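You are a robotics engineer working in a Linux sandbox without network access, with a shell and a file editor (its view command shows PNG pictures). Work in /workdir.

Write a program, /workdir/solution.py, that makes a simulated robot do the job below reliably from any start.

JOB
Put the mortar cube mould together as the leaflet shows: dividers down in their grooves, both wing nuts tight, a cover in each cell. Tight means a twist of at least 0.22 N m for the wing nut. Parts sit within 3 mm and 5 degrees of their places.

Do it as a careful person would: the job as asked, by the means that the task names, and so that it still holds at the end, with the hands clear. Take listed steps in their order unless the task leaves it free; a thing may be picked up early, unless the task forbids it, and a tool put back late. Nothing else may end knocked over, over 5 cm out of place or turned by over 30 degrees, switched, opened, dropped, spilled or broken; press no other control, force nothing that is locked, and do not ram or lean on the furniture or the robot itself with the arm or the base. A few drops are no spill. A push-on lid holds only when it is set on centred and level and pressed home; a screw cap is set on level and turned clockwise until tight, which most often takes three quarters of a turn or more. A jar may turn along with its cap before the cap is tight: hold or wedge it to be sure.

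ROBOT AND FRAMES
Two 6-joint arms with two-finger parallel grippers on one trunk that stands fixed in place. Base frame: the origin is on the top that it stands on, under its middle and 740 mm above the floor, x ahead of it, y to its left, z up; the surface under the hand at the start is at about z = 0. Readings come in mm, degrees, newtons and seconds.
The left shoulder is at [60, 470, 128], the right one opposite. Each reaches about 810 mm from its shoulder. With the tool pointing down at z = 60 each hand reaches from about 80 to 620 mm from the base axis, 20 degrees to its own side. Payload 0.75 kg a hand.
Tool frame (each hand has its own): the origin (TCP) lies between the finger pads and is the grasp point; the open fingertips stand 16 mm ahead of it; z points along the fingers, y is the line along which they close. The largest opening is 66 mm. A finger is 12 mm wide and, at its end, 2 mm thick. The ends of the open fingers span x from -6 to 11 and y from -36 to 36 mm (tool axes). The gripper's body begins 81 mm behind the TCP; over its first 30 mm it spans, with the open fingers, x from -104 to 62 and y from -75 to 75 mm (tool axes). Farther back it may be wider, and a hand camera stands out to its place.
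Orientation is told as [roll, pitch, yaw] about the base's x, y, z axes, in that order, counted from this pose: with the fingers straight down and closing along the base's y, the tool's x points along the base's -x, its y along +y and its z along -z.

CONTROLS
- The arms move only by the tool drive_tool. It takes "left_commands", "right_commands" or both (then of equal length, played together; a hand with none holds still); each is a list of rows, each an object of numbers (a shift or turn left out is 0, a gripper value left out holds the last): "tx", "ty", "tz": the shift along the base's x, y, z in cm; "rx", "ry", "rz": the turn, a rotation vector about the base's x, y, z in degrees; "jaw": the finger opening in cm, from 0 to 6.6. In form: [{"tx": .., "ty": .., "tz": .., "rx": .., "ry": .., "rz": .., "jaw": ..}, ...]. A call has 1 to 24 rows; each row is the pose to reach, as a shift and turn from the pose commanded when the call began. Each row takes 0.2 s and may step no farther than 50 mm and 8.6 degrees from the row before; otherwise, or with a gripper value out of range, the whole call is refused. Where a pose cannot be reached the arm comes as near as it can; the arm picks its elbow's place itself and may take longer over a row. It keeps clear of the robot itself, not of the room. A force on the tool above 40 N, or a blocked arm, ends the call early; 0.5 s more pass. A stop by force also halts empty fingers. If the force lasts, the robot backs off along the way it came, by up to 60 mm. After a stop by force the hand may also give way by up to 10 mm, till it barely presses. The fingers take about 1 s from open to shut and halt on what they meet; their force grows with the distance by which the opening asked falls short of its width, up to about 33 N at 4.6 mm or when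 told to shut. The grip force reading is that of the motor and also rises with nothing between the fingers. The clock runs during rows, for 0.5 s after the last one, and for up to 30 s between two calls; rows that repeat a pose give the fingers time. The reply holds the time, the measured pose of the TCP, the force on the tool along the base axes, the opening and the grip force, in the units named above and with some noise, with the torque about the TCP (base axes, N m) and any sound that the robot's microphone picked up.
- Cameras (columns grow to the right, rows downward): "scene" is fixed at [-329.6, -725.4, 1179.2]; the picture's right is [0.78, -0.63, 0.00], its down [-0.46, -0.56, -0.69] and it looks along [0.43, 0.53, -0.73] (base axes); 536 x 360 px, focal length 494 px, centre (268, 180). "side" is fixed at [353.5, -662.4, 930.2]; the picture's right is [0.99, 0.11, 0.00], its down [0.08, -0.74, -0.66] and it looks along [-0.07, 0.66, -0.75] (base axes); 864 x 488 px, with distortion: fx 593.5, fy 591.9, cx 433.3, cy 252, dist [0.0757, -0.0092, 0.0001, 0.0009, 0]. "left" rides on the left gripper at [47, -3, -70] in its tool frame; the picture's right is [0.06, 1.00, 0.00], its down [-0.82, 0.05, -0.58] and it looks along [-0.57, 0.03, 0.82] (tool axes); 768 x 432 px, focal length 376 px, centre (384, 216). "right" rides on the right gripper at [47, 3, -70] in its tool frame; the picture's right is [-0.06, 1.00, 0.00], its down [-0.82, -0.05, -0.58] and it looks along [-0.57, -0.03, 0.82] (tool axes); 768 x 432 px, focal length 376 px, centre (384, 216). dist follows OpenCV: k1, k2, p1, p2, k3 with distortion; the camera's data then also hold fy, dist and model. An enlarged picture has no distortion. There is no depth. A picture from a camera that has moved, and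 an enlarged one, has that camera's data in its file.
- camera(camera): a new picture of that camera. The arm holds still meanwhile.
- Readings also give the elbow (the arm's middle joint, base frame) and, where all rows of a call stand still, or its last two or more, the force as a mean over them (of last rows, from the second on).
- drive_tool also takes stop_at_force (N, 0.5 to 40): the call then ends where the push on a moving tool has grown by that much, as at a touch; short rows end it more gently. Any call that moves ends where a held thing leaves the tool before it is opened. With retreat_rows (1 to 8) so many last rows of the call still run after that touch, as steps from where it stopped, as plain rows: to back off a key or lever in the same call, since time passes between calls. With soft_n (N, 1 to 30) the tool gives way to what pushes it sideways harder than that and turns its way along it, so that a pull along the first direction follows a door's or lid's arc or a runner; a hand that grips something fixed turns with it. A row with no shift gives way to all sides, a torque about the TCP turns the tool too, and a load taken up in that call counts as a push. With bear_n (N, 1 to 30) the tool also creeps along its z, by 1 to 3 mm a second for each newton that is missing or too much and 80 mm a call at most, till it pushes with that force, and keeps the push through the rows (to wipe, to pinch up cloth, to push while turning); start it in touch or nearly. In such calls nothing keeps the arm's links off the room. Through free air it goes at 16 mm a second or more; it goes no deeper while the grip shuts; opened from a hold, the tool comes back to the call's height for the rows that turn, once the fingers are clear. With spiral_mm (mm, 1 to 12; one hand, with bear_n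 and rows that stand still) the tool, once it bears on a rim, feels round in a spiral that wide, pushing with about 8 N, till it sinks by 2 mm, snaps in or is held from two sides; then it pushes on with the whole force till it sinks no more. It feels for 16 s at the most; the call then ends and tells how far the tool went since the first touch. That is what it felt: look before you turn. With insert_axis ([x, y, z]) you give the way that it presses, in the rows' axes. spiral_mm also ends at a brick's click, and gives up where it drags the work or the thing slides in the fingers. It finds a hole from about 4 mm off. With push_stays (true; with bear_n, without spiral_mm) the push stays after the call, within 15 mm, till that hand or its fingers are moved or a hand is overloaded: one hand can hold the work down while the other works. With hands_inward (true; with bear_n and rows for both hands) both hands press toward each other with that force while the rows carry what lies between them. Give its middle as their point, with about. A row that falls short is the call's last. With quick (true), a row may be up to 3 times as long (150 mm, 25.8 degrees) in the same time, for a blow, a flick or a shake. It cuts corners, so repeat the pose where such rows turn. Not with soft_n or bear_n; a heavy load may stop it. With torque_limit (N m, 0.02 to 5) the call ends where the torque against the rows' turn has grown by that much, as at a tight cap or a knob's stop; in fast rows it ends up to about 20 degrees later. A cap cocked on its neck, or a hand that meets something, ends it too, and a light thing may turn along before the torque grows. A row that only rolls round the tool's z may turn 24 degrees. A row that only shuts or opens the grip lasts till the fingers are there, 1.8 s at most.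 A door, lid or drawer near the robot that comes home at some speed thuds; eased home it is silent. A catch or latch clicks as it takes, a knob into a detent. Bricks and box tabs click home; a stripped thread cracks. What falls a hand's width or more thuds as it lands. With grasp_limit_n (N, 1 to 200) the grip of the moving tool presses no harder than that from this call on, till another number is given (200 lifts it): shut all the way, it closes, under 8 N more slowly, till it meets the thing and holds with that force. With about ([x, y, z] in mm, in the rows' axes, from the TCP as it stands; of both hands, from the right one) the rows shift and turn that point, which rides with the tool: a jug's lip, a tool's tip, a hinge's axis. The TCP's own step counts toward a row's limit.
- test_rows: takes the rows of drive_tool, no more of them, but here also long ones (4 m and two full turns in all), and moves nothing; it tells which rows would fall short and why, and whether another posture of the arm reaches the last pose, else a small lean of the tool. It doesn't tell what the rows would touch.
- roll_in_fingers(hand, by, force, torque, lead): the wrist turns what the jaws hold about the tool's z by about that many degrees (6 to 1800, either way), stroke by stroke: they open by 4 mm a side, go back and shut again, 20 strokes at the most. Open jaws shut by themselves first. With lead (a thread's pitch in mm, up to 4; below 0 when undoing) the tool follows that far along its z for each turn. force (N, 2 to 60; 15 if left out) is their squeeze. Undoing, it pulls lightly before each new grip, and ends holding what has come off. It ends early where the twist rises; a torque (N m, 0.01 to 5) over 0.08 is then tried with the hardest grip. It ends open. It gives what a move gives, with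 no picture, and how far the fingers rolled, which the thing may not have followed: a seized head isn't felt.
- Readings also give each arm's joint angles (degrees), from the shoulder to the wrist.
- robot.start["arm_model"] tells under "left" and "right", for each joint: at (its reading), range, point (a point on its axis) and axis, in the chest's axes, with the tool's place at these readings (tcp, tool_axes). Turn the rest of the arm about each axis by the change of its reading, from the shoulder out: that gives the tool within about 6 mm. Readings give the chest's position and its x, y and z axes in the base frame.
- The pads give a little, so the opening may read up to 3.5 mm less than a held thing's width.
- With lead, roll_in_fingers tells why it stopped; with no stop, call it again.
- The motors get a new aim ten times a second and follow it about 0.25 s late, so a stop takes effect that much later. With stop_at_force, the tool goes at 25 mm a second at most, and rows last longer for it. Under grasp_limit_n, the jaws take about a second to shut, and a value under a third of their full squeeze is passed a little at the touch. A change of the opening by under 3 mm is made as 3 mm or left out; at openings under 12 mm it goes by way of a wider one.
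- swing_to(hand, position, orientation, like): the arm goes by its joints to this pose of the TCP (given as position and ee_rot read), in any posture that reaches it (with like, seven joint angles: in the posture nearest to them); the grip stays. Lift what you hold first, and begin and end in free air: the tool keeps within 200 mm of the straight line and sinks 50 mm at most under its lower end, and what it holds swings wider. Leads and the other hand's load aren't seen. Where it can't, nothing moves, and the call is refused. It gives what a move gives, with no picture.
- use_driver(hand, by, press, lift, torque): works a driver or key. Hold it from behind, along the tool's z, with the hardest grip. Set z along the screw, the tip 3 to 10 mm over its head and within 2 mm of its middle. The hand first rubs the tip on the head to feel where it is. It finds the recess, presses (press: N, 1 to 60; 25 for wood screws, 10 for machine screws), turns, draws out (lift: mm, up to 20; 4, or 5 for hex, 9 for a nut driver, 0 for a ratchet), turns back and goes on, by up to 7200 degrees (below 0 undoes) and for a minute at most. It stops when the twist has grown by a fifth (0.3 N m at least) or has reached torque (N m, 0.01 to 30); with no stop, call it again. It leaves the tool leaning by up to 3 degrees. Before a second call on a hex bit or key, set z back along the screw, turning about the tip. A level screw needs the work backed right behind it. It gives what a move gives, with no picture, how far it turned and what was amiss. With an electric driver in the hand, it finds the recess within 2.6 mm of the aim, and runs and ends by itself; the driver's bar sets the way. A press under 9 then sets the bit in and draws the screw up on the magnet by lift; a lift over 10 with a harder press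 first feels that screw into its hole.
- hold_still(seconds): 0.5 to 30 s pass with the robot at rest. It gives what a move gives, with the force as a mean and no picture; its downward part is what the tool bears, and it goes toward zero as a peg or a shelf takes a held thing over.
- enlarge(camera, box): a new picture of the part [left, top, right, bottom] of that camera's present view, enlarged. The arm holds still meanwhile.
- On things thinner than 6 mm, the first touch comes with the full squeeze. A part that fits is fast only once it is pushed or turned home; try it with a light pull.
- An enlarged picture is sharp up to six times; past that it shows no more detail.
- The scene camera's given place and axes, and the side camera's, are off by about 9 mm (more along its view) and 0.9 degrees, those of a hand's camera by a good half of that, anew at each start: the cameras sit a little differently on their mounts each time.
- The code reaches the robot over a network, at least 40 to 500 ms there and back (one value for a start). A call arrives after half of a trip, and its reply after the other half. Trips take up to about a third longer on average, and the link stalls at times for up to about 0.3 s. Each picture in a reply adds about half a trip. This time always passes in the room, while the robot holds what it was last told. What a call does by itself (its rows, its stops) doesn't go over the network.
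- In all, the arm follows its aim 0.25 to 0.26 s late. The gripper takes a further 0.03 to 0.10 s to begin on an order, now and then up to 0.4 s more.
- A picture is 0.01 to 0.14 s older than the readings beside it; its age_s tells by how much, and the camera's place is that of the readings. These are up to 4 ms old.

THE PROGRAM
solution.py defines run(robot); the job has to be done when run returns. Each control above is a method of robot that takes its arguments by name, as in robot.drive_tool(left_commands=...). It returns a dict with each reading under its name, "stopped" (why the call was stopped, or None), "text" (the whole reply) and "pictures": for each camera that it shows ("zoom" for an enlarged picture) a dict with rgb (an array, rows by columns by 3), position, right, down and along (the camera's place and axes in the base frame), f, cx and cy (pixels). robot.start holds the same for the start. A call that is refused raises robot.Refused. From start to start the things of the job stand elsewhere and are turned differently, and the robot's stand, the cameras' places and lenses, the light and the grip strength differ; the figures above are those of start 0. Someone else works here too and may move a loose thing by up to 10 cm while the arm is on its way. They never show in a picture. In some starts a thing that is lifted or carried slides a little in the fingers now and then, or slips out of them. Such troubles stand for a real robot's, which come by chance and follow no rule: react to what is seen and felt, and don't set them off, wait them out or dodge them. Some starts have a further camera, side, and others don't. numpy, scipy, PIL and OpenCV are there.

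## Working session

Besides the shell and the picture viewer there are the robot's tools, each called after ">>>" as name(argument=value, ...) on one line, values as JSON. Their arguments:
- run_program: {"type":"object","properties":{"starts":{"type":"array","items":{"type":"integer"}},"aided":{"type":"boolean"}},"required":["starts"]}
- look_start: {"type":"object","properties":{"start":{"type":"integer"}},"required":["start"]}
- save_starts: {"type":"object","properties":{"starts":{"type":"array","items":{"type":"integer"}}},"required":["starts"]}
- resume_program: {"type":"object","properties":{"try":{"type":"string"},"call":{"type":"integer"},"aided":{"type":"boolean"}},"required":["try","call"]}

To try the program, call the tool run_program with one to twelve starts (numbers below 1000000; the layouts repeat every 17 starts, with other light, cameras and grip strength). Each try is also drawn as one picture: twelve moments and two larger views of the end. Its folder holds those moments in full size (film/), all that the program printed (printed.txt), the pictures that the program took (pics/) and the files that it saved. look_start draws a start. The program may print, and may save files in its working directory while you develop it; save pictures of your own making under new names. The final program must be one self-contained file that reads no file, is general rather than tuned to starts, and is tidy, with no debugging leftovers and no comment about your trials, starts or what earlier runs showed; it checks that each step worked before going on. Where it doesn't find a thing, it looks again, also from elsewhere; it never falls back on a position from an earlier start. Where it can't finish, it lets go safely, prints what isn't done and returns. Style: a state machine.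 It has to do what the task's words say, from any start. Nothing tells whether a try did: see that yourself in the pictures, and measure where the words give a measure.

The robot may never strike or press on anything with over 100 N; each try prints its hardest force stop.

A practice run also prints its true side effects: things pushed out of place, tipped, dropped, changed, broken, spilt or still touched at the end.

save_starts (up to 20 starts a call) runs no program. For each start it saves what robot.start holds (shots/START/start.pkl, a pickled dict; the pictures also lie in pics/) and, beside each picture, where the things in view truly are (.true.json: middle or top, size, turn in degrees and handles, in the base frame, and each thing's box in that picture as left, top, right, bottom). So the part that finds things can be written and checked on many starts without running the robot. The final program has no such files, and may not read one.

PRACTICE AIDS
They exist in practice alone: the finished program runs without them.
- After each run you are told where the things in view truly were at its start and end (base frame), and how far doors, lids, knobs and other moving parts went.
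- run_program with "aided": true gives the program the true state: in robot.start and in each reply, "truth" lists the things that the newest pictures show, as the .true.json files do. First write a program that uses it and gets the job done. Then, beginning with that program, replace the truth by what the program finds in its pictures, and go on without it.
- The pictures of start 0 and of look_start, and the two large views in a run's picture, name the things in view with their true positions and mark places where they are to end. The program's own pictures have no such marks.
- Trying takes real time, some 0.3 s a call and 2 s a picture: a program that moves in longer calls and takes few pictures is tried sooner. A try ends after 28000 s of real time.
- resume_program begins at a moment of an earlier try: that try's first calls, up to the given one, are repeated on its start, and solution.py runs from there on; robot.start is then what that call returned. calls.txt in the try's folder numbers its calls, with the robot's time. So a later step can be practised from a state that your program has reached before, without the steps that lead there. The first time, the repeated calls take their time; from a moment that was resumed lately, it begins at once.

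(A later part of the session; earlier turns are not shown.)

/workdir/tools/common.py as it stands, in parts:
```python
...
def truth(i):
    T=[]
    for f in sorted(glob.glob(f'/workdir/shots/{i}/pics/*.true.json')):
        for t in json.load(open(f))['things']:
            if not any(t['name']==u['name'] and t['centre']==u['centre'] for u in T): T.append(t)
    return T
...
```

```bash
cd /workdir; cat src/c_vision.py; cat tools/shapes_dev.py; cat tools/dev.py; cat tools/common.py
```

```text
# ---------------------------------------------------------------- fitting shapes to pictures


class Pose:
    """A rigid transform that a fit may change; sigma is its doubt in its own axes (mm, degrees)."""

    def __init__(self, T, sigma):
        self.expect(T, sigma)

    def expect(self, T, sigma):
        self.T, self.prior = T.copy(), T.copy()
        sigma = np.asarray(sigma, float)
        self.sigma = np.repeat(sigma, 3) if len(sigma) == 2 else sigma
        self.doubt = self.sigma.copy()


def chained(chain):
    T = np.eye(4)
    for link in chain:
        T = T @ (link.T if isinstance(link, Pose) else link)
    return T


class Body:
    """A shape at the end of a chain of transforms."""

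    def __init__(self, shape, *chain):
        self.shape, self.chain = shape, chain

    @property
    def T(self):
        return chained(self.chain)


def paints(rgb):
    """How much each colour looks like each kind of surface, from 0 to 1."""
    r, g, b = np.moveaxis(np.asarray(rgb, np.float32) + 3, -1, 0)
    warm, yellow, blue = np.log(r / g), np.log(g / b), np.log(b / r)

    def above(value, limit, width):
        return np.clip((value - limit) / width + 0.5, 0, 1)

    return {
        "orange": above(warm, 0.52, 0.2) * above(yellow, 0.25, 0.2),
        "brass": above(yellow, 0.55, 0.3) * above(-warm, -0.52, 0.2),
        "wood": above(-blue, 0.3, 0.2) * above(-warm, -0.55, 0.2),
        "blue": above(blue, 0.3, 0.2),
        "grey": above(-np.abs(blue), -0.45, 0.2),
        "dark": above(-np.abs(blue), -0.3, 0.2) * above(-g, -130, 60),
    }


class View:
    """One picture, the chain that leads to its camera, and what stands in it."""

    def __init__(self, picture, *chain):
        rgb = picture["rgb"]
        self.f, self.centre = picture["f"], np.array([picture["cx"], picture["cy"]]) - 0.5
        if np.any(picture.get("dist", 0)):
            lens = np.array([[self.f, 0, self.centre[0]], [0, picture.get("fy", self.f), self.centre[1]], [0, 0, 1]])
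            plain = lens.copy()
            plain[1, 1] = self.f
            rgb = cv2.undistort(rgb, lens, np.asarray(picture["dist"], float), None, plain)
        self.rgb, self.chain = rgb, chain
        self.size = np.array(rgb.shape[1::-1])
        self.bodies, self.screens = [], []
        self._levels = {}

    @property
    def T(self):
        return chained(self.chain)

    def level(self, step):
        """The picture, smoothed for reading it at steps of so many pixels."""
        if step not in self._levels:
            self._levels[step] = cv2.GaussianBlur(self.rgb.astype(np.float32), (0, 0), 0.6 * step)
        return self._levels[step]

    def project(self, points):
        local = carry(inv(self.T), points)
        depth = np.maximum(local[..., 2], 1e-3)
        return self.centre + self.f * local[..., :2] / depth[..., None], depth

    def inside(self, pixels, margin=2):
        return np.all((pixels > margin) & (pixels < self.size - 1 - margin), -1)

    def hidden(self, points, but=()):
        eye, hidden = self.T[:3, 3], np.zeros(len(points), bool)
        for body in self.bodies + self.screens:
            if body not in but:
                back = inv(body.T)
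                hidden |= body.shape.hides(carry(back, points), carry(back, eye))
        return hidden

    def read(self, pixels, step=1):
        pixels = pixels.astype(np.float32)
        return cv2.remap(self.level(step), pixels[..., 0], pixels[..., 1], cv2.INTER_LINEAR,
                         borderMode=cv2.BORDER_REPLICATE)


def camera_frame(picture):
    R = np.array([picture["right"], picture["down"], picture["along"]], float).T
    u, _, v = np.linalg.svd(R)
    return frame(picture["position"], u @ v)


class Edges:
    """The edge samples of one body that one view should show, and what it shows near them."""

    PEAKS = 4

    def __init__(self, view, body, spacing=5.0):
        self.view, self.body = view, body
        T, camera = body.T, view.T
        eye = carry(inv(T), camera[:3, 3])
        s, run = body.shape.edges_for(eye)
        ray = unit(eye - s[:, 0])
        front = np.einsum("nkj,nj->nk", s[:, 2:4], ray) > 0.03
        pixels, depth = view.project(carry(T, s[:, 0]))
        tangent = view.project(carry(T, s[:, 0] + 0.1 * s[:, 1]))[0] - pixels
        keep = front.any(1) & (depth > 15) & view.inside(pixels) & (norm(np.cross(s[:, 1], ray), axis=1) > 0.2)
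        stride = norm(np.diff(pixels, axis=0, prepend=pixels[:1]), axis=1).clip(0, spacing)
        keep &= np.diff(np.floor(np.cumsum(stride) / spacing + 1e-6), prepend=-1) > 0
        index = np.flatnonzero(keep)
        if len(index):
            lifted = s[index, 0] + 0.15 * unit(s[index, 2] + s[index, 3]) + 0.6 * ray[index]
            index = index[~view.hidden(carry(T, lifted))]
        self.index, self.local, self.run = index, s[index, 0], run[index]
        self.pixels, self.scale = pixels[index], view.f / depth[index]
        self.tangent = unit(tangent[index])
        self.normal = self.tangent[:, ::-1] * [-1, 1]
        reach = [np.sum((view.project(carry(T, self.local + 0.1 * s[index, k]))[0] - self.pixels) * self.normal, 1)
                 for k in (4, 5)]
        self.painted = [np.any([front[index, k] & (side * reach[k] > 0) for k in (0, 1)], 0) for side in (-1, 1)]

    def __len__(self):
        return len(self.index)

    def offsets(self):
        """How far each sample has moved across its edge since it was laid out, in pixels."""
        return np.sum((self.view.project(carry(self.body.T, self.local))[0] - self.pixels) * self.normal, 1)

    def slopes(self, columns, count):
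        """Change of those offsets with each free number of the poses."""
        points, camera = carry(self.body.T, self.local), self.view.T
        local = carry(inv(camera), points)
        g = np.c_[self.normal, -np.sum(self.normal * local[:, :2], 1) / local[:, 2]]
        g = (g * (self.view.f / local[:, 2:])) @ camera[:3, :3].T
        J = np.zeros((len(self), count))
        for chain, sign in ((self.body.chain, 1), (self.view.chain, -1)):
            for k, link in enumerate(chain):
                if isinstance(link, Pose) and link in columns:
                    W = chained(chain[:k + 1])
                    block = np.c_[g @ W[:3, :3], np.radians(np.cross(points - W[:3, 3], g) @ W[:3, :3])]
                    J[:, columns[link]] += sign * block[:, link.sigma > 0]
        return J

    def search(self, reach):
        """Find the colour steps within reach pixels across each sample."""
        self.step = step = int(np.clip(2 ** np.ceil(np.log2(max(reach / 24, 1))), 1, 8))
        half = int(reach / step) + 4
        across = np.arange(-half, half + 1) * step
        line = self.pixels[:, None] + across[:, None] * self.normal[:, None]
        colour = np.mean([self.view.read(line + t * step * self.tangent[:, None], step) for t in (-1.6, 0, 1.6)], 0)
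        level = np.sqrt(colour + 10)
        change = np.zeros(colour.shape[:2])
        change[:, 1:-1] = norm(level[:, 2:] - level[:, :-2], axis=2)
        change[~self.view.inside(line, 0)] = 0
        strength = change ** 2 / (change ** 2 + 0.6 ** 2)
        paint = paints(colour)[self.body.shape.paint]
        for side, painted in zip((2, -2), self.painted):
            strength[painted] *= 0.15 + 0.85 * np.roll(paint[painted], side, 1)
        left, right = np.roll(change, 1, 1), np.roll(change, -1, 1)
        strength[(change <= left) | (change < right) | (change < 0.15)] = 0
        strength[:, :2] = strength[:, -2:] = 0
        place = across + step * 0.5 * (right - left) / np.maximum(2 * change - left - right, 1e-6)
        best = np.argsort(-strength * (1 - 0.3 * np.abs(across) / across[-1]), 1)[:, :self.PEAKS]
        self.strength = np.take_along_axis(strength, best, 1)
        self.found = np.where(self.strength > 0, np.take_along_axis(place, best, 1), 1e3)
        self.tolerance = np.hypot(0.7 * step, 0.2 * self.scale)
        shared = np.bincount(self.run)[self.run]
        self.weight = 1 / ((0.4 * step) ** 2 + shared * ((0.2 * step) ** 2 + (0.08 * self.scale) ** 2))

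    def matches(self):
        """For each sample, from 0 to 1, how well the picture shows an edge where it now lies."""
        miss = (self.found - self.offsets()[:, None]) / (1.5 * self.tolerance[:, None])
        return (np.minimum(self.strength * 1.6, 1) * np.exp(-0.5 * miss ** 2)).max(1)


class Fit:
    """Moves the given poses till the edges of the views' bodies lie on the pictures' edges."""

    def __init__(self, views, poses, rounds=3, spacing=5.0, reach=90):
        self.columns, self.count = {}, 0
        for pose in poses:
            free = int(np.sum(pose.sigma > 0))
            self.columns[pose] = slice(self.count, self.count + free)
            self.count += free
        self.sigma = np.concatenate([p.sigma[p.sigma > 0] for p in poses] + [[]])
        self.random = np.random.default_rng(0)
        spread = np.diag(self.sigma ** 2)
        for k in range(rounds):
            self.edges = [e for v in views for b in v.bodies if len(e := Edges(v, b, spacing))]
            if not self.edges:
                return
            J = [e.slopes(self.columns, self.count) for e in self.edges]
            doubts = [np.sqrt(np.einsum("ij,ij->i", j @ spread, j)) for j in J]
            for e, doubt in zip(self.edges, doubts):
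                e.search(np.clip(2.5 * np.percentile(doubt, 80) + 0.6 * e.scale.mean(), 5, reach))
            if self.count:
                covariance = self._solve(np.vstack(J), np.concatenate(doubts), spread, 24 if k == 0 else 6)
                spread = 0.02 * spread + 9 * covariance
        for pose, columns in self.columns.items():
            pose.doubt = np.zeros(6)
            pose.doubt[pose.sigma > 0] = np.sqrt(np.diag(covariance)[columns])

    def _solve(self, J, doubt, spread, tries):
        found, strength, tolerance, weight = (
            np.concatenate([getattr(e, name) for e in self.edges])
            for name in ("found", "strength", "tolerance", "weight"))
        away = np.concatenate([step_between(p.prior, p.T)[p.sigma > 0] for p in self.columns])
        prior = self.sigma ** -2
        worth = 0.25 * np.sqrt(np.minimum(weight * tolerance ** 2, 1))

        def likeness(steps, width):
            miss = (found - (steps @ J.T)[..., None]) / width[:, None]
            return strength * np.exp(-0.5 * np.minimum(miss * miss, 60))

        def score(steps, width):
            return 4 * likeness(steps, width).max(-1) @ worth - 0.5 * (away + steps) ** 2 @ prior

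        def improve(steps, width):
            like = likeness(steps, width)
            total = like.sum(-1)
            aim = (like * found).sum(-1) / np.maximum(total, 1e-12)
            w = weight * (tolerance / width) ** 2 * total / (total + 0.25)
            H = np.array([(J.T * row) @ J for row in w]) + np.diag(prior)
            return np.linalg.solve(H, ((w * aim) @ J - prior * away)[..., None])[..., 0], H

        root = np.linalg.cholesky(spread + 1e-12 * np.eye(self.count))
        draws = self.random.standard_normal((12 * tries, self.count)) @ root.T
        draws = draws[np.argsort(-score(draws, np.hypot(tolerance, 0.3 * doubt)))[:tries]]
        steps = np.vstack([np.zeros(self.count), draws])
        for part in (0.5, 0.35, 0.25, 0.17, 0.11, 0.07, 0.04, 0.02):
            steps = improve(steps, np.hypot(tolerance, part * doubt))[0]
        steps = np.vstack([np.zeros(self.count), steps])
        steps = steps[np.argsort(-score(steps, 1.5 * tolerance))[:3]]
        for part in (1.5, 1.2, 1, 1, 1):
            steps, H = improve(steps, part * tolerance)
        best = np.argmax(score(steps, tolerance))
        for pose, columns in self.columns.items():
            step = np.zeros(6)
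            step[pose.sigma > 0] = steps[best, columns]
            pose.T = nudge(pose.T, step)
        return np.linalg.inv(H[best])

    def support(self, shape=None, link=None, view=None):
        """The share of the chosen edges that the pictures confirm, and their length in mm."""
        chosen = [e for e in self.edges if shape in (None, e.body.shape) and view in (None, e.view)
                  and (link is None or any(link is other for other in e.body.chain))]
        if not chosen:
            return 0.0, 0.0
        length = np.concatenate([5 / e.scale for e in chosen])
        return float(np.concatenate([e.matches() for e in chosen]).mean()), float(length.sum())
DIM=dict(px=145,py=55,pt=12.4,studx=126,studr=3.95,pinx=99,piny=32,pinr=2.8,pinh=23.5,pintop=27,pintr=1.2,studtop=97,studtr=3.1,
 wl=108,wt=6.95,wh=50,wholex=99,wholer=3.4,gw=3.6,gd=3.9,g1=28,g2=84,
 dt=2.8,dw=28.3,dh=50,
 cl=141,cw=33.4,cx=89.5,ci=29.5,cix=85.6,ch=19.8,lw=18,lt=5.8,chx=126,chr=4.7,
 sr=11,si=4.3,sh=20,
 vw=26.7,vz0=6.8,vz1=9.7,vp=23.3,kr=10.2,kn=8.5,kz=24,kt=40,
 nr=9,nh=13,ni=4,nt=1.6,na=3,nbx=15.5,nbz=6,ncz=14.5,nw=22,ntop=24,ndx=14.3,nez=13,nrt=8.3,
 rl=70,rw=34.9,rb=5.5,rt=15.5,rp=36.001,rs=4,
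 fx0=9,fx1=-0.7,fz0=16,fz1=16,fy0=0.0,fy1=0.0,fix=-23.17,fiy=6.14,fox=18.4,foy=21.5,ftx=9.13,fty=1.87)
def shapes(d):
    class D: pass
    D.__dict__; d=type('D',(),d); S={}
    s=Shape('grey'); s.box((-d.px,-d.py,0),(d.px,d.py,d.pt))
    for a in (-1,1):
        s.cone(a*d.studx,0,d.pt,d.studr,d.studtop-2,d.studr); s.rim(a*d.studx,0,d.studtop,d.studtr)
        for b in (-1,1):
            s.cone(a*d.pinx,b*d.piny,d.pt,d.pinr,d.pinh,d.pinr); s.cone(a*d.pinx,b*d.piny,d.pinh,d.pinr,d.pintop,d.pintr); s.rim(a*d.pinx,b*d.piny,d.pintop,d.pintr); s.rim(a*d.pinx,b*d.piny,d.pt,d.pinr,hollow=True)
    S['mould plate']=s.finish()
    s=Shape('grey'); pts=[(-d.wl,-d.wt),(d.wl,-d.wt),(d.wl,d.wt)]; G=(d.g2,d.g1,-d.g1,-d.g2)
    for g in G: pts+=[(g+d.gw,d.wt),(g+d.gw,d.wt-d.gd),(g-d.gw,d.wt-d.gd),(g-d.gw,d.wt)]
    pts+=[(-d.wl,d.wt)]
    s.outline([(-x,-y,d.wh) for x,y in pts],Z,d.wh); s.block((-d.wl,d.gd-d.wt,0),(d.wl,d.wt,d.wh))
    e=[d.wl]+[g+k*d.gw for g in G for k in (1,-1)]+[-d.wl]
    for a,b in zip(e[::2],e[1::2]): s.block((b,-d.wt,0),(a,0,d.wh))
    for a in (-1,1): s.rim(a*d.wholex,0,d.wh,d.wholer,bore=True)
    S['mould wall']=s.finish()
    s=Shape('brass'); s.box((-d.dt,-d.dw,0),(d.dt,d.dw,d.dh)); S['divider']=s.finish()
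    s=Shape('blue'); s.outline([(-d.cx,-d.cw,d.ch),(d.cx,-d.cw,d.ch),(d.cx,d.cw,d.ch),(-d.cx,d.cw,d.ch)],Z,d.ch)
    s.outline([(-d.cix,-d.ci,d.ch),(-d.cix,d.ci,d.ch),(d.cix,d.ci,d.ch),(d.cix,-d.ci,d.ch)],Z,d.ch)
    for a in (-1,1):
        s.block((-d.cx,a*d.ci,0),(d.cx,a*d.cw,d.ch)); s.block((a*d.cix,-d.cw,0),(a*d.cx,d.cw,d.ch))
        s.box((a*d.cx,-a*d.lw,0),(a*d.cl,a*d.lw,d.lt),skip=(3,)); s.rim(a*d.chx,0,d.lt,d.chr,bore=True); s.edge((a*d.cx,-d.lw,d.lt),(a*d.cx,d.lw,d.lt),Z,a*X,True)
    S['filling collar']=s.finish()
    s=Shape('dark'); s.cone(0,0,0,d.sr,d.sh,d.sr); s.rim(0,0,d.sh,d.sr); s.rim(0,0,0,d.sr,-1); s.rim(0,0,d.sh,d.si,bore=True); S['spacer']=s.finish()
    s=Shape('orange'); s.box((-d.vw,-d.vw,d.vz0),(d.vw,d.vw,d.vz1)); s.box((-d.vp,-d.vp,0),(d.vp,d.vp,d.vz0))
    s.cone(0,0,d.vz1,d.kn,d.kz-3,d.kn); s.cone(0,0,d.kz,d.kr,d.kt-2,d.kr); s.rim(0,0,d.kt-.7,d.kr-.7); s.rim(0,0,d.vz1,d.kn,hollow=True); S['cell cover']=s.finish()
    s=Shape('grey'); s.cone(0,0,0,d.nr,d.nh,d.nrt); s.rim(0,0,0,d.nr,-1); s.rim(0,0,d.nh,d.nrt); s.rim(0,0,0,d.ni,-1,bore=True); s.rim(0,0,d.nh,d.ni,bore=True)
    for a in (-1,1):
        w=[(a*x,-a*d.nt,z) for x,z in ((8.8,d.na),(d.nbx,d.nbz),(d.nw,d.ncz),(d.nw,d.ntop),(d.ndx,d.ntop),(8.4,d.nez))]
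        s.outline(w,-a*Y,2*d.nt,skip=(5,)); s.solids.append(Solid(np.vstack([w,np.array(w)*[1,-1,1]])))
    S['wing nut']=s.finish()
    s=Shape('wood'); s.box((-d.rl,-d.rw,0),(d.rl,d.rw,d.rb)); e=[-d.rl]+[g*d.rp+k*d.rs for g in (-1.5,-.5,.5,1.5) for k in (-1,1)]+[d.rl]
    for a,b in zip(e[::2],e[1::2]): s.box((a,-d.rw,d.rb),(b,d.rw,d.rt),back=False)
    S['rack']=s.finish()
    for a in (-1,1):
        s=Shape('dark'); m=np.array([1,a,1])
        A,B,C,E,F=(np.array(p)*m for p in ((d.fx0,d.fy0,d.fz0),(d.fx1,d.fy1,d.fz1),(d.fix,d.fiy,-45),(d.ftx,d.fty,16),(d.fox,d.foy,-30)))
        s.edge(A,B,-a*Y,Z); s.edge(B,C,-a*Y,-X); s.edge(E,E+(F-E)*.8,X,a*Y+.3*Z)
        s.solids.append(Solid(np.array([A,B,C,E,F,B+a*Y,(d.fix,a*32,-45),(17,a*2,-45),(17,a*32,-45)])))
        s.block((-20,a*4,-75),(19,a*45,-39))
        S['finger%d'%a]=s.finish()
    return S
import sys,time; sys.path.insert(0,'/workdir/tools')
from common import *
for f in ('src/a_geometry.py','src/c_vision.py','tools/shapes_dev.py'): exec(open('/workdir/'+f).read())
np.set_printoptions(precision=2,suppress=True,linewidth=200)
def draw(fit,view,k=1):
    im=(255*(view.rgb/255.)**0.75).astype(np.uint8); im=cv2.resize(im,None,fx=k,fy=k,interpolation=cv2.INTER_CUBIC)
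    for e in fit.edges:
        if e.view is view:
            p=view.project(carry(e.body.T,e.local))[0]
            for (u,v),m in zip(p,e.matches()): cv2.circle(im,(int((u+.5)*k*16-8),int((v+.5)*k*16-8)),14,(0,255,0) if m>.4 else (255,0,0),-1,cv2.LINE_AA,4)
    return im
def true_T(t):
    x,y,z=t['centre']
    if t['name']=='wing nut' and t['tilt']>45: return flat(x,y,t['yaw'],z)@frame(R=turn(X*90))@frame((0,0,-12))
    return flat(x,y,t['yaw'],t['foot_top_z'][0])
pic=lambda l:list(l['reply']['pictures'].values())[0]
def fit_dims(views,poses,dim,names,S,iters=3,spacing=6,sig=1.0,quiet=False):
    for it in range(iters):
        f=Fit(views,poses,rounds=1 if it else 2,spacing=spacing)
        name_of={id(v):k for k,v in S.items()}
        alt=[shapes({**dim,n:dim[n]+1e-3}) for n in names]
        for e in f.edges: e.search(max(5,(1.5 if it<iters-1 else .7)*e.scale.mean()))
        J=[]
        for e in f.edges:
            eye=carry(inv(e.body.T),e.view.T[:3,3]); cols=[]
            n0=len(e.body.shape.edges_for(eye)[0])
            for A in alt:
                sh=A[name_of[id(e.body.shape)]]
                if np.array_equal(sh.samples,e.body.shape.samples) and sh.cones==e.body.shape.cones: cols.append(np.zeros(len(e))); continue
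                s=sh.edges_for(eye)[0]
                if len(s)!=n0: cols.append(np.zeros(len(e))); continue
                cols.append((np.sum((e.view.project(carry(e.body.T,s[e.index,0]))[0]-e.pixels)*e.normal,1)-e.offsets())/1e-3)
            J.append(np.c_[e.slopes(f.columns,f.count),np.array(cols).T])
        J=np.vstack(J); cat=lambda n:np.concatenate([getattr(e,n) for e in f.edges])
        off=np.concatenate([e.offsets() for e in f.edges]); found=cat('found')-off[:,None]; st=cat('strength'); tol=cat('tolerance'); W=cat('weight'); sc=cat('scale')
        away=np.r_[np.concatenate([step_between(p.prior,p.T)[p.sigma>0] for p in f.columns]),np.zeros(len(names))]; pr=np.r_[f.sigma**-2,np.full(len(names),sig**-2)]
        x=np.zeros(J.shape[1])
        for k in ((.8,.6,.4,.25,.1,0,0,0) if it<iters-1 else (.2,.1,0,0)):
            wd=np.hypot(tol,k*sc); like=st*np.exp(-.5*np.minimum(((found-(J@x)[:,None])/wd[:,None])**2,60)); tot=like.sum(1); aim=(like*found).sum(1)/np.maximum(tot,1e-12); w=W*tot/(tot+.25)
            H=(J.T*w)@J+np.diag(pr); x=np.linalg.solve(H,(w*aim)@J-pr*away)
        for p,c in f.columns.items():
            s=np.zeros(6); s[p.sigma>0]=x[c]; p.T=nudge(p.T,s)
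        for n,v in zip(names,x[f.count:]): dim[n]=dim[n]+v
        N=shapes(dim)
        for k in S: S[k].__dict__.update(N[k].__dict__)
        sd=np.sqrt(np.diag(np.linalg.inv(H)))[f.count:]
    print(' '.join('%s=%.2f(%.2f)'%(n,dim[n],s) for n,s in zip(names,sd)))
    return f
def MOUNT(h):
    s=start(0); rpy=lambda a:Rotation.from_euler('xyz',a,degrees=True).as_matrix()@DOWN
    Ts=[]
    for i in range(34):
        s=start(i); Ts.append(inv(frame(s[h+'_position'],rpy(s[h+'_ee_rot'])))@camera_frame(s['pictures'][h]))
    d=np.array([step_between(Ts[0],T) for T in Ts]); return nudge(Ts[0],d.mean(0)),d.std(0)
import pickle, json, glob, os, numpy as np, cv2
def start(i): return pickle.load(open(f'/workdir/shots/{i}/start.pkl','rb'))
def truth(i):
    T=[]
    for f in sorted(glob.glob(f'/workdir/shots/{i}/pics/*.true.json')):
        for t in json.load(open(f))['things']:
            if not any(t['name']==u['name'] and t['centre']==u['centre'] for u in T): T.append(t)
    return T
def save(name,rgb): cv2.imwrite('/workdir/view/'+name, cv2.cvtColor(np.ascontiguousarray(rgb),cv2.COLOR_RGB2BGR))
def sheet(ims,cols):
    h=max(i.shape[0] for i in ims); w=max(i.shape[1] for i in ims)
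    rows=(len(ims)+cols-1)//cols
    S=np.zeros((rows*h,cols*w,3),np.uint8)
    for k,i in enumerate(ims): S[k//cols*h:k//cols*h+i.shape[0],k%cols*w:k%cols*w+i.shape[1]]=i
    return S
```

```bash
cd /workdir; cat exp/base.py exp/kin.py exp/e3.py; cat tools/t4.py
```

```text
import numpy as np, cv2, time, pickle
from scipy.spatial.transform import Rotation as Rot
R0=np.diag([-1.,1,-1])
def rpy(a): return Rot.from_euler('xyz',a,degrees=True).as_matrix()@R0
def rv(v): return Rot.from_rotvec(v,degrees=True).as_matrix()
def lg(R): return Rot.from_matrix(R).as_rotvec(degrees=True)
LOG=[]
class Arm:
    def __init__(s,robot,h):
        s.r=robot; s.h=h; s.last=robot.start
        s.p=np.array(robot.start[h+'_position']); s.R=rpy(robot.start[h+'_ee_rot'])
    def pos(s): return np.array(s.last[s.h+'_position'])
    def rot(s): return rpy(s.last[s.h+'_ee_rot'])
    def go(s,p=None,R=None,jaw=None,step=40,astep=7,hold=1,tag='',**kw):
        p=s.p if p is None else np.array(p,float); R=s.R if R is None else R
        while True:
            d=p-s.p; w=lg(R@s.R.T)
            n=max(1,int(np.ceil(max(np.linalg.norm(d)/step,np.linalg.norm(w)/astep))))
            m=min(n,24-hold); rows=[]
            for k in list(range(1,m+1))+[m]*(hold if m==n else 0):
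                f=k/n; row=dict(zip(('tx','ty','tz','rx','ry','rz'),map(float,np.r_[d*f/10,w*f])))
                if jaw is not None: row['jaw']=jaw/10
                rows.append(row)
            t=time.time()
            s.last=s.r.drive_tool(**{s.h+'_commands':rows},**kw)
            s.p=s.p+d*m/n; s.R=rv(w*m/n)@s.R
            if m==n or s.last['stopped']: break
        L=s.last
        print(tag,s.h,'t',L['time_s'],'cmd',s.p.round(1),'err',(s.pos()-s.p).round(1),lg(s.rot()@s.R.T).round(1),'F',L[s.h+'_force'],'gap',L[s.h+'_finger_gap'],L['stopped'],'rt %.1f'%(time.time()-t))
        LOG.append(dict(kind='move',tag=tag,hand=s.h,p=s.p.copy(),R=s.R.copy(),reply=L))
        return L
def zoom(robot,cam,box,tag=''):
    r=robot.enlarge(camera=cam,box=[float(b) for b in box]); LOG.append(dict(kind='zoom',cam=cam,tag=tag,reply=r)); return r
def shot(robot,cam,tag=''):
    r=robot.camera(camera=cam); LOG.append(dict(kind='shot',cam=cam,tag=tag,reply=r)); return r
def proj(c,P):
    d=np.array(P)-c['position']; z=d@c['along']; return np.array([c['cx']+c['f']*(d@c['right'])/z,c['cy']+c['f']*(d@c['down'])/z])
def zoom_at(robot,cam,c,P,k,tag=''):
    h,w=c['rgb'].shape[:2]; u,v=proj(c,P); u=np.clip(u,w/k/2,w-w/k/2); v=np.clip(v,h/k/2,h-h/k/2)
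    return zoom(robot,cam,[u-w/k/2,v-h/k/2,u+w/k/2,v+h/k/2],tag)
def dump(robot): pickle.dump(dict(start=robot.start,log=LOG),open('log.pkl','wb'))
def fk(q,side):
    q=np.radians(q); c,s=np.cos,np.sin
    Rz=lambda a:np.array([[c(a),-s(a),0],[s(a),c(a),0],[0,0,1]]); Ry=lambda a:np.array([[c(a),0,s(a)],[0,1,0],[-s(a),0,c(a)]])
    A=Rz(q[0])@Ry(q[1]); e=np.array([60,470*side,128.])+A@[59.57,0,300.04]
    B=A@Ry(q[2]); w=e+B@[0,0,300]
    R=B@Rz(q[3])@Ry(q[4])@Rz(q[5]); return w+R@[0,0,199.75],R
def ik(p,R,side):
    w=p-R[:,2]*199.75-[60,470*side,128.]
    q0=np.arctan2(w[1],w[0]); r=np.hypot(w[0],w[1]); d=np.hypot(r,w[2])
    c=(d*d-305.9**2-300**2)/(2*305.9*300)
    if abs(c)>0.995: return None
    b=np.arccos(c); a=np.arctan2(r,w[2])-np.arctan2(300*np.sin(b),305.9+300*c)
    q1=a-np.radians(11.23); q2=b+np.radians(11.23)
    B=Rot.from_euler('ZY',[q0,q1+q2]).as_matrix(); M=B.T@R
    return np.degrees([q0,q1,q2,np.arctan2(M[1,2],M[0,2]),np.arccos(M[2,2]),np.arctan2(M[2,1],-M[2,0])])
def jq(reply,h):
    q=np.delete(reply[h+'_joint angles'],2).astype(float)
    return q*([-1,1,1,-1,1,-1] if h=='left' else 1)
def pose(yaw,tilt=0,tdir=0):
    return rv(tilt*np.array([np.sin(np.radians(tdir)),-np.cos(np.radians(tdir)),0]))@rpy([0,0,yaw])
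def goj(A,p,R,**kw):
    side=1 if A.h=='left' else -1
    q0=ik(A.p,A.R,side); q1=ik(np.array(p,float),R,side)
    if q1 is None or abs(q1[5])>165: print('skip',p); return None
    while abs(q1[5]-q0[5])>100:
        qm=q0.copy(); qm[5]+=np.sign(q1[5]-q0[5])*90; A.go(*fk(qm,side),hold=0,tag='via'); q0=qm
    return A.go(p,R,**kw)
class Both:
    def __init__(s,robot):
        s.r=robot; s.q={h:ik(np.array(robot.start[h+'_position']),rpy(robot.start[h+'_ee_rot']),sd) for h,sd in (('left',1),('right',-1))}; s.log=[]
    def play(s,rows,tag,**kw):
        cmd={}
        for h,sd in (('left',1),('right',-1)):
            p0,Ra=fk(s.q[h],sd); out=[]
            for row in rows:
                p,R=fk(row[h],sd); out.append(dict(zip(('tx','ty','tz','rx','ry','rz'),map(float,np.r_[(p-p0)/10,lg(R@Ra.T)]))))
            cmd[h+'_commands']=out
        r=s.r.drive_tool(**cmd,**kw); s.q={h:v.copy() for h,v in rows[-1].items()}; s.note(r,tag)
    def note(s,r,tag): s.log.append(dict(tag=tag,q={h:v.copy() for h,v in s.q.items()},r={k:v for k,v in r.items() if k!='text'}))
    def go(s,q,tag,n=None):
        n=n or int(np.ceil(max(np.abs(q[h]-s.q[h]).max() for h in q)/3))
        q0=s.q
        rows=[{h:q0[h]+(q[h]-q0[h])*(k+1)/n for h in q} for k in range(n)]
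        for k in range(0,n,24): s.play(rows[k:k+24],tag)
def run(robot):
    B=Both(robot)
    for step in ():
        p0,Ra=fk(B.q['right'],-1); rows=[]
        for k in range(1,7):
            p,R=fk(B.q['right']+[k*step,0,0,0,0,0],-1); rows.append(dict(zip(('tx','ty','tz','rx','ry','rz'),map(float,np.r_[(p-p0)/10,lg(R@Ra.T)]))))
        print(step,robot.test_rows(right_commands=rows)['text'][:300])
    for name,(x,y,z) in (('far',(400,120,160)),('near',(280,260,160))):
        c={h:ik(np.array([x,y*sd,z],float),pose(-60*sd),sd) for h,sd in (('left',1),('right',-1))}
        B.go(c,name+' go')
        for k in range(12): B.go(c,name+' zero',1)
        for k in range(4): B.note(robot.hold_still(seconds=10),name+' hold')
        sg=np.array([1,1,-1,1,1,1])
        for a in list(np.arange(1,19))+list(np.arange(17,-19,-1))+list(np.arange(-17,1)):
            B.go({h:c[h]+a*0.15*sg for h in c},name+' stair',1)
        for k in range(8): B.note(robot.hold_still(seconds=2),name+' creep')
        for k in range(3): B.note(robot.hold_still(seconds=15),name+' creep')
        for off in (1.5,-1.5,.5,0):
            B.go({h:c[h]+off for h in c},name+' pre',2); A=np.array([.7,1.4,-1.2,1.1,1.1,.9])
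            B.play([{h:c[h]+off+A*(1-k/26)*(-1)**(k//2)*(k<23) for h in c} for k in range(24)],name+' dither')
            B.note(robot.hold_still(seconds=5),name+' after')
    pickle.dump(B.log,open('log.pkl','wb'))
from dev import *
exec(open('/workdir/exp/base.py').read()); exec(open('/workdir/exp/kin.py').read())
from scipy.optimize import least_squares
R=pickle.load(open('/tmp/t3.pkl','rb'))
def joints(q,sd):
    q=np.radians(q); c,s=np.cos,np.sin
    Rz=lambda a:np.array([[c(a),-s(a),0],[s(a),c(a),0],[0,0,1]]); Ry=lambda a:np.array([[c(a),0,s(a)],[0,1,0],[-s(a),0,c(a)]])
    o=np.array([60,470*sd,128.]); A=Rz(q[0])@Ry(q[1]); e=o+A@[59.57,0,300.04]; B=A@Ry(q[2]); w=e+B@[0,0,300]; C=B@Rz(q[3]); Rr=C@Ry(q[4])@Rz(q[5])
    return np.array([o,o,e,w,w,w]),np.array([Z,A[:,1],A[:,1],B[:,2],C[:,1],Rr[:,2]]),Rr
def feats(q,sd,e):
    O,A,Rr=joints(q,sd); p=O[3]+Rr[:,2]*199.75
    J=np.r_[np.radians(np.cross(A,p-O)).T,A.T]
    ms=[(0.8,O[0]*.35+O[2]*.65,2),(0.75,O[2]*.45+O[3]*.55,3),(0.8,O[3]+Rr@[-12,0,85],6)]
    tau=np.array([sum(m*9.81*np.cross(c-O[j],-Z)@A[j]/1000 for m,c,k in ms if j<k) for j in range(6)])
    F={}
    F['off']=J*3; F['grav']=J*tau*[0,1,1,1,1,1]; F['scale']=J*(q-[-45*sd,0,90,0,85,0])/50
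    F['sin']=np.c_[J*np.sin(np.radians(q)),J*np.cos(np.radians(q))]; F['sin2']=np.c_[J*np.sin(np.radians(2*q)),J*np.cos(np.radians(2*q))]*.5
    F['base']=np.c_[np.eye(6)[:,:3]*5,np.r_[np.radians(np.cross(np.eye(3),p-O[0])).T,np.eye(3)]*.5]
    F['basexy']=np.eye(6)[:,:2]*5
    F['mount']=np.block([[Rr*2,0*Rr],[0*Rr,Rr*.5]]); F['len']=np.r_[np.c_[unit(O[2]-O[0]),unit(O[3]-O[2])]*3,np.zeros((3,2))]
    F['fric']=J*np.tanh(e/.3)*.3
    return F,tau
for h,sd in (('left',1),('right',-1)):
    H=[x for x in R['H'] if x['h']==h and x['sup'][0]>.6]
    Fs=[];ys=[];qs=[]
    for x in H:
        r=x['move']['reply']; q=jq(r,h); q2=ik(np.array(r[h+'_position']),rpy(r[h+'_ee_rot']),sd)
        if q2 is None: continue
        q=(q+q2)/2; qc=ik(x['move']['p']+([0,0,0] if sd>0 else [15,0,0]),x['move']['R'],sd)
        if qc is None: qc=q
        q0=q+(np.array([-.4,-1.85,2.2,-1.8,-3.9,2.5]) if sd>0 else 0)
        p,Rr=fk(q0,sd); Fs.append(feats(q,sd,q-qc-[0,.7,0,0,0,0])[0]); qs.append(q)
        ys.append(np.r_[x['true'][:3,3]-p,lg(x['true'][:3,:3]@Rr.T)])
    y=np.array(ys); W=1/np.array([.3,.3,.3,.1,.1,.1])
    for use in ('off','off mount','off mount grav','off mount grav basexy','off mount grav base','off mount grav scale','off mount grav sin','off mount grav base len','off mount grav base scale','off mount grav base sin','off mount grav base sin sin2','off mount grav base fric','off mount grav base sin fric'):
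        A=np.array([np.hstack([F[k] for k in use.split()]) for F in Fs]); res=[]
        for i in range(len(y)):
            m=np.arange(len(y))!=i; a=(A[m]*W[:,None]).reshape(-1,A.shape[2]); x=np.linalg.solve(a.T@a+np.eye(a.shape[1]),a.T@(y[m]*W).ravel()); res.append(y[i]-A[i]@x)
        print(h,use.ljust(32),np.std(res,0))
        if use in('off mount grav base','off mount grav base fric'): print(x)
```

View /workdir/start0/pics/000_side.png

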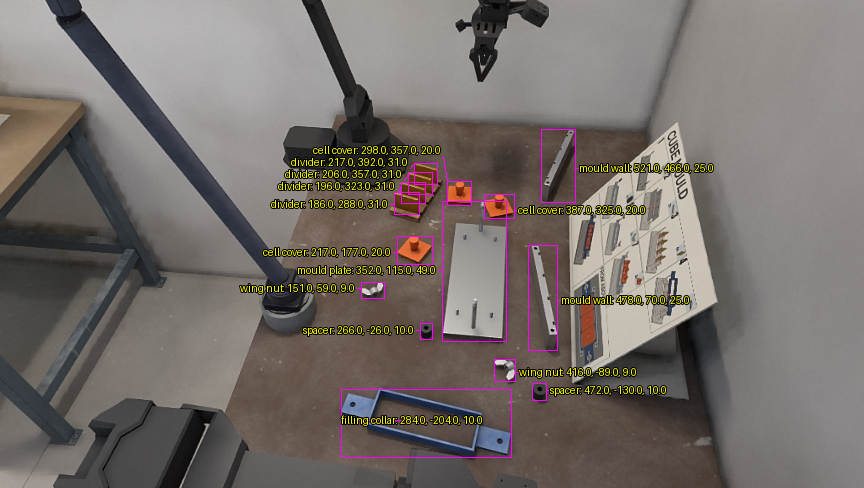

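```bash
cd /workdir; ls view runs runs/007_start2; cat tools/t3.py; python -c "
import sys; sys.path.insert(0,'tools')
from common import *
for t in truth(0): print(t)
"
```

```text
runs:
002_start2
003_start2
005_start2
006_start2
006_start5
007_start2
007_start5

runs/007_start2:
calls.txt
film
film.png
log.pkl
pics
printed.txt
solution.py

view:
a.png
b.png
sc1.png
sc2.png
from dev import *
D=pickle.load(open('/workdir/runs/005_start2/log.pkl','rb')); D3=pickle.load(open('/workdir/runs/003_start2/log.pkl','rb'))
dim,mounts=pickle.load(open('/tmp/t2.pkl','rb')); M=pickle.load(open('/tmp/mount.pkl','rb')); mounts=dict(zip(('left','right'),mounts))
dim=dict(DIM); S=shapes(dim); tr=[t for t in truth(2) if t['name'] in S]
cams,Ts=pickle.load(open('/tmp/t1.pkl','rb'))
rpy=lambda a:Rotation.from_euler('xyz',a,degrees=True).as_matrix()@DOWN
B=[]
for t in tr:
    p=Pose(true_T(t),(.4,.4,0,0,0,.4) if t['name'] not in('wing nut','divider') else (.4,.4,.4,3,1,3)); b=Body(S[t['name']],p); b.name=t['name']; B.append(b)
b=Body(S['rack'],Pose(Ts[-1][1],(.5,.5,0,0,0,.5))); b.name='rack'; B.append(b)
views=[]
for cam in cams:
    cams[cam].expect(cams[cam].T,(1,.07))
    for l in [l for l in D['log'] if l.get('cam')==cam and l['tag']!='grip'][::2]+[l for l in D3['log'] if l.get('cam')==cam and l['tag']=='det']:
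        v=View(pic(l),cams[cam]); v.bodies=B; views.append(v)
poses=list(cams.values())+[b.chain[0] for b in B]
f=Fit(views,poses,rounds=2,spacing=9)
for c in cams.values(): c.expect(c.T,(5,.3))
H=[];last=None;dm=[]
for l in D['log']:
    if l['kind']=='move': last=l
    if l['kind']=='shot' and l['tag']=='cal':
        h=l['cam']; r=last['reply']; read=frame(r[h+'_position'],rpy(r[h+'_ee_rot']))
        dm.append((h,step_between(M[h],inv(read)@camera_frame(pic(l)))))
        p=Pose(camera_frame(pic(l))@inv(M[h]),(7,3)); v=View(pic(l),p,mounts[h]); v.bodies=B; v.screens=[Body(S['finger%d'%a],p,frame((0,a*33,0))) for a in (-1,1)]
        t=time.time(); g=Fit([v],[p],rounds=4); H.append(dict(h=h,view=v,pose=p,read=p.prior.copy(),sup=g.support(),doubt=p.doubt.copy(),move=last,dt=time.time()-t))
for h in M:
    d=np.array([x for k,x in dm if k==h]); print(h,'given mount',d.mean(0),d.std(0))
for x in H[:0]: print(x['h'],np.array(x['sup']),x['doubt'],step_between(x['read'],x['pose'].T),round(x['dt'],1))
good=[x for x in H if x['sup'][0]>.5 and x['doubt'][:3].max()<.5]; print(len(good))
use=good[::2]
for x in use: x['pose'].expect(x['pose'].T,(.7,.2))
names='px py pt studtop wl wh cl cx cix ch lt pintop pinh sh vz1 vz0 kt'.split()
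f=fit_dims(views+[x['view'] for x in use],poses+[x['pose'] for x in use],dim,names,S,2,spacing=12)
for b in []: print(b.name,np.array(f.support(link=b.chain[0])),step_between(b.chain[0].prior,b.T))
for x in H:
    x['pose'].expect(x['pose'].T,(1,.3)) if any(x is y for y in good) else x['pose'].expect(x['read'],(7,3))
    g=Fit([x['view']],[x['pose']],rounds=3); x['sup']=g.support(); x['doubt']=x['pose'].doubt; x['true']=x['pose'].T; x['fit']=g
k=np.argsort([-x['fit'].support(shape=S[n])[1] for n in ['cell cover'] for x in H])[:2].tolist()+np.argsort([-x['fit'].support(shape=S[n])[1] for n in ['mould plate'] for x in H])[:2].tolist()
save('a.png',sheet([draw(H[i]['fit'],H[i]['view']) for i in k],2))
pickle.dump(dict(dim=dim,H=[{k:x[k] for k in('h','read','true','sup','doubt','move')} for x in H],B=[(b.name,b.T) for b in B],cams={k:c.T for k,c in cams.items()}),open('/tmp/t3.pkl','wb'))
{'name': 'mould plate', 'centre': [352.0, 115.0, 49.0], 'size': [290.0, 110.0, 97.0], 'yaw': -90.0, 'tilt': 0, 'foot_top_z': [0.0, 97.0], 'box': [0, 0, 186, 113]}
{'name': 'mould wall', 'centre': [521.0, 466.0, 25.0], 'size': [216.0, 14.0, 50.0], 'yaw': -107.0, 'tilt': 0, 'foot_top_z': [0.0, 50.0], 'box': [290, 184, 495, 280]}
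{'name': 'mould wall', 'centre': [478.0, 70.0, 25.0], 'size': [216.0, 14.0, 50.0], 'yaw': 98.0, 'tilt': 0, 'foot_top_z': [0.0, 50.0], 'box': [0, 151, 126, 193]}
{'name': 'divider', 'centre': [217.0, 392.0, 31.0], 'size': [6.0, 57.0, 50.0], 'yaw': -107.0, 'tilt': 0, 'foot_top_z': [6.0, 56.0]}
{'name': 'divider', 'centre': [206.0, 357.0, 31.0], 'size': [6.0, 57.0, 50.0], 'yaw': -107.0, 'tilt': 0, 'foot_top_z': [6.0, 56.0]}
{'name': 'divider', 'centre': [196.0, 323.0, 31.0], 'size': [6.0, 57.0, 50.0], 'yaw': -107.0, 'tilt': 0, 'foot_top_z': [6.0, 56.0]}
{'name': 'divider', 'centre': [186.0, 288.0, 31.0], 'size': [6.0, 57.0, 50.0], 'yaw': -107.0, 'tilt': 0, 'foot_top_z': [6.0, 56.0]}
{'name': 'filling collar', 'centre': [284.0, -204.0, 10.0], 'size': [282.0, 67.0, 20.0], 'yaw': -9.0, 'tilt': 0, 'foot_top_z': [0.0, 20.0]}
{'name': 'spacer', 'centre': [266.0, -26.0, 10.0], 'size': [22.0, 22.0, 20.0], 'yaw': 116.0, 'tilt': 0, 'foot_top_z': [0.0, 20.0]}
{'name': 'spacer', 'centre': [472.0, -130.0, 10.0], 'size': [22.0, 22.0, 20.0], 'yaw': -40.0, 'tilt': 0, 'foot_top_z': [0.0, 20.0]}
{'name': 'cell cover', 'centre': [217.0, 177.0, 20.0], 'size': [54.0, 54.0, 40.0], 'yaw': -115.0, 'tilt': 0, 'foot_top_z': [0.0, 40.0]}
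{'name': 'cell cover', 'centre': [298.0, 357.0, 20.0], 'size': [54.0, 54.0, 40.0], 'yaw': 1.0, 'tilt': 0, 'foot_top_z': [0.0, 40.0], 'box': [240, 0, 309, 19]}
{'name': 'cell cover', 'centre': [387.0, 325.0, 20.0], 'size': [54.0, 54.0, 40.0], 'yaw': 111.0, 'tilt': 0, 'foot_top_z': [0.0, 40.0], 'box': [207, 54, 288, 129]}
{'name': 'wing nut', 'centre': [151.0, 59.0, 9.0], 'size': [44.0, 18.0, 24.0], 'yaw': -149.0, 'tilt': 90, 'foot_top_z': [0.0, 18.0]}
{'name': 'wing nut', 'centre': [416.0, -89.0, 9.0], 'size': [44.0, 18.0, 24.0], 'yaw': -52.0, 'tilt': 90, 'foot_top_z': [0.0, 18.0]}
{'name': 'pier brick', 'centre': [438.0, -359.0, 17.0], 'size': [78.0, 46.0, 34.0], 'yaw': 93.0, 'tilt': 0, 'foot_top_z': [0.0, 34.0]}
```

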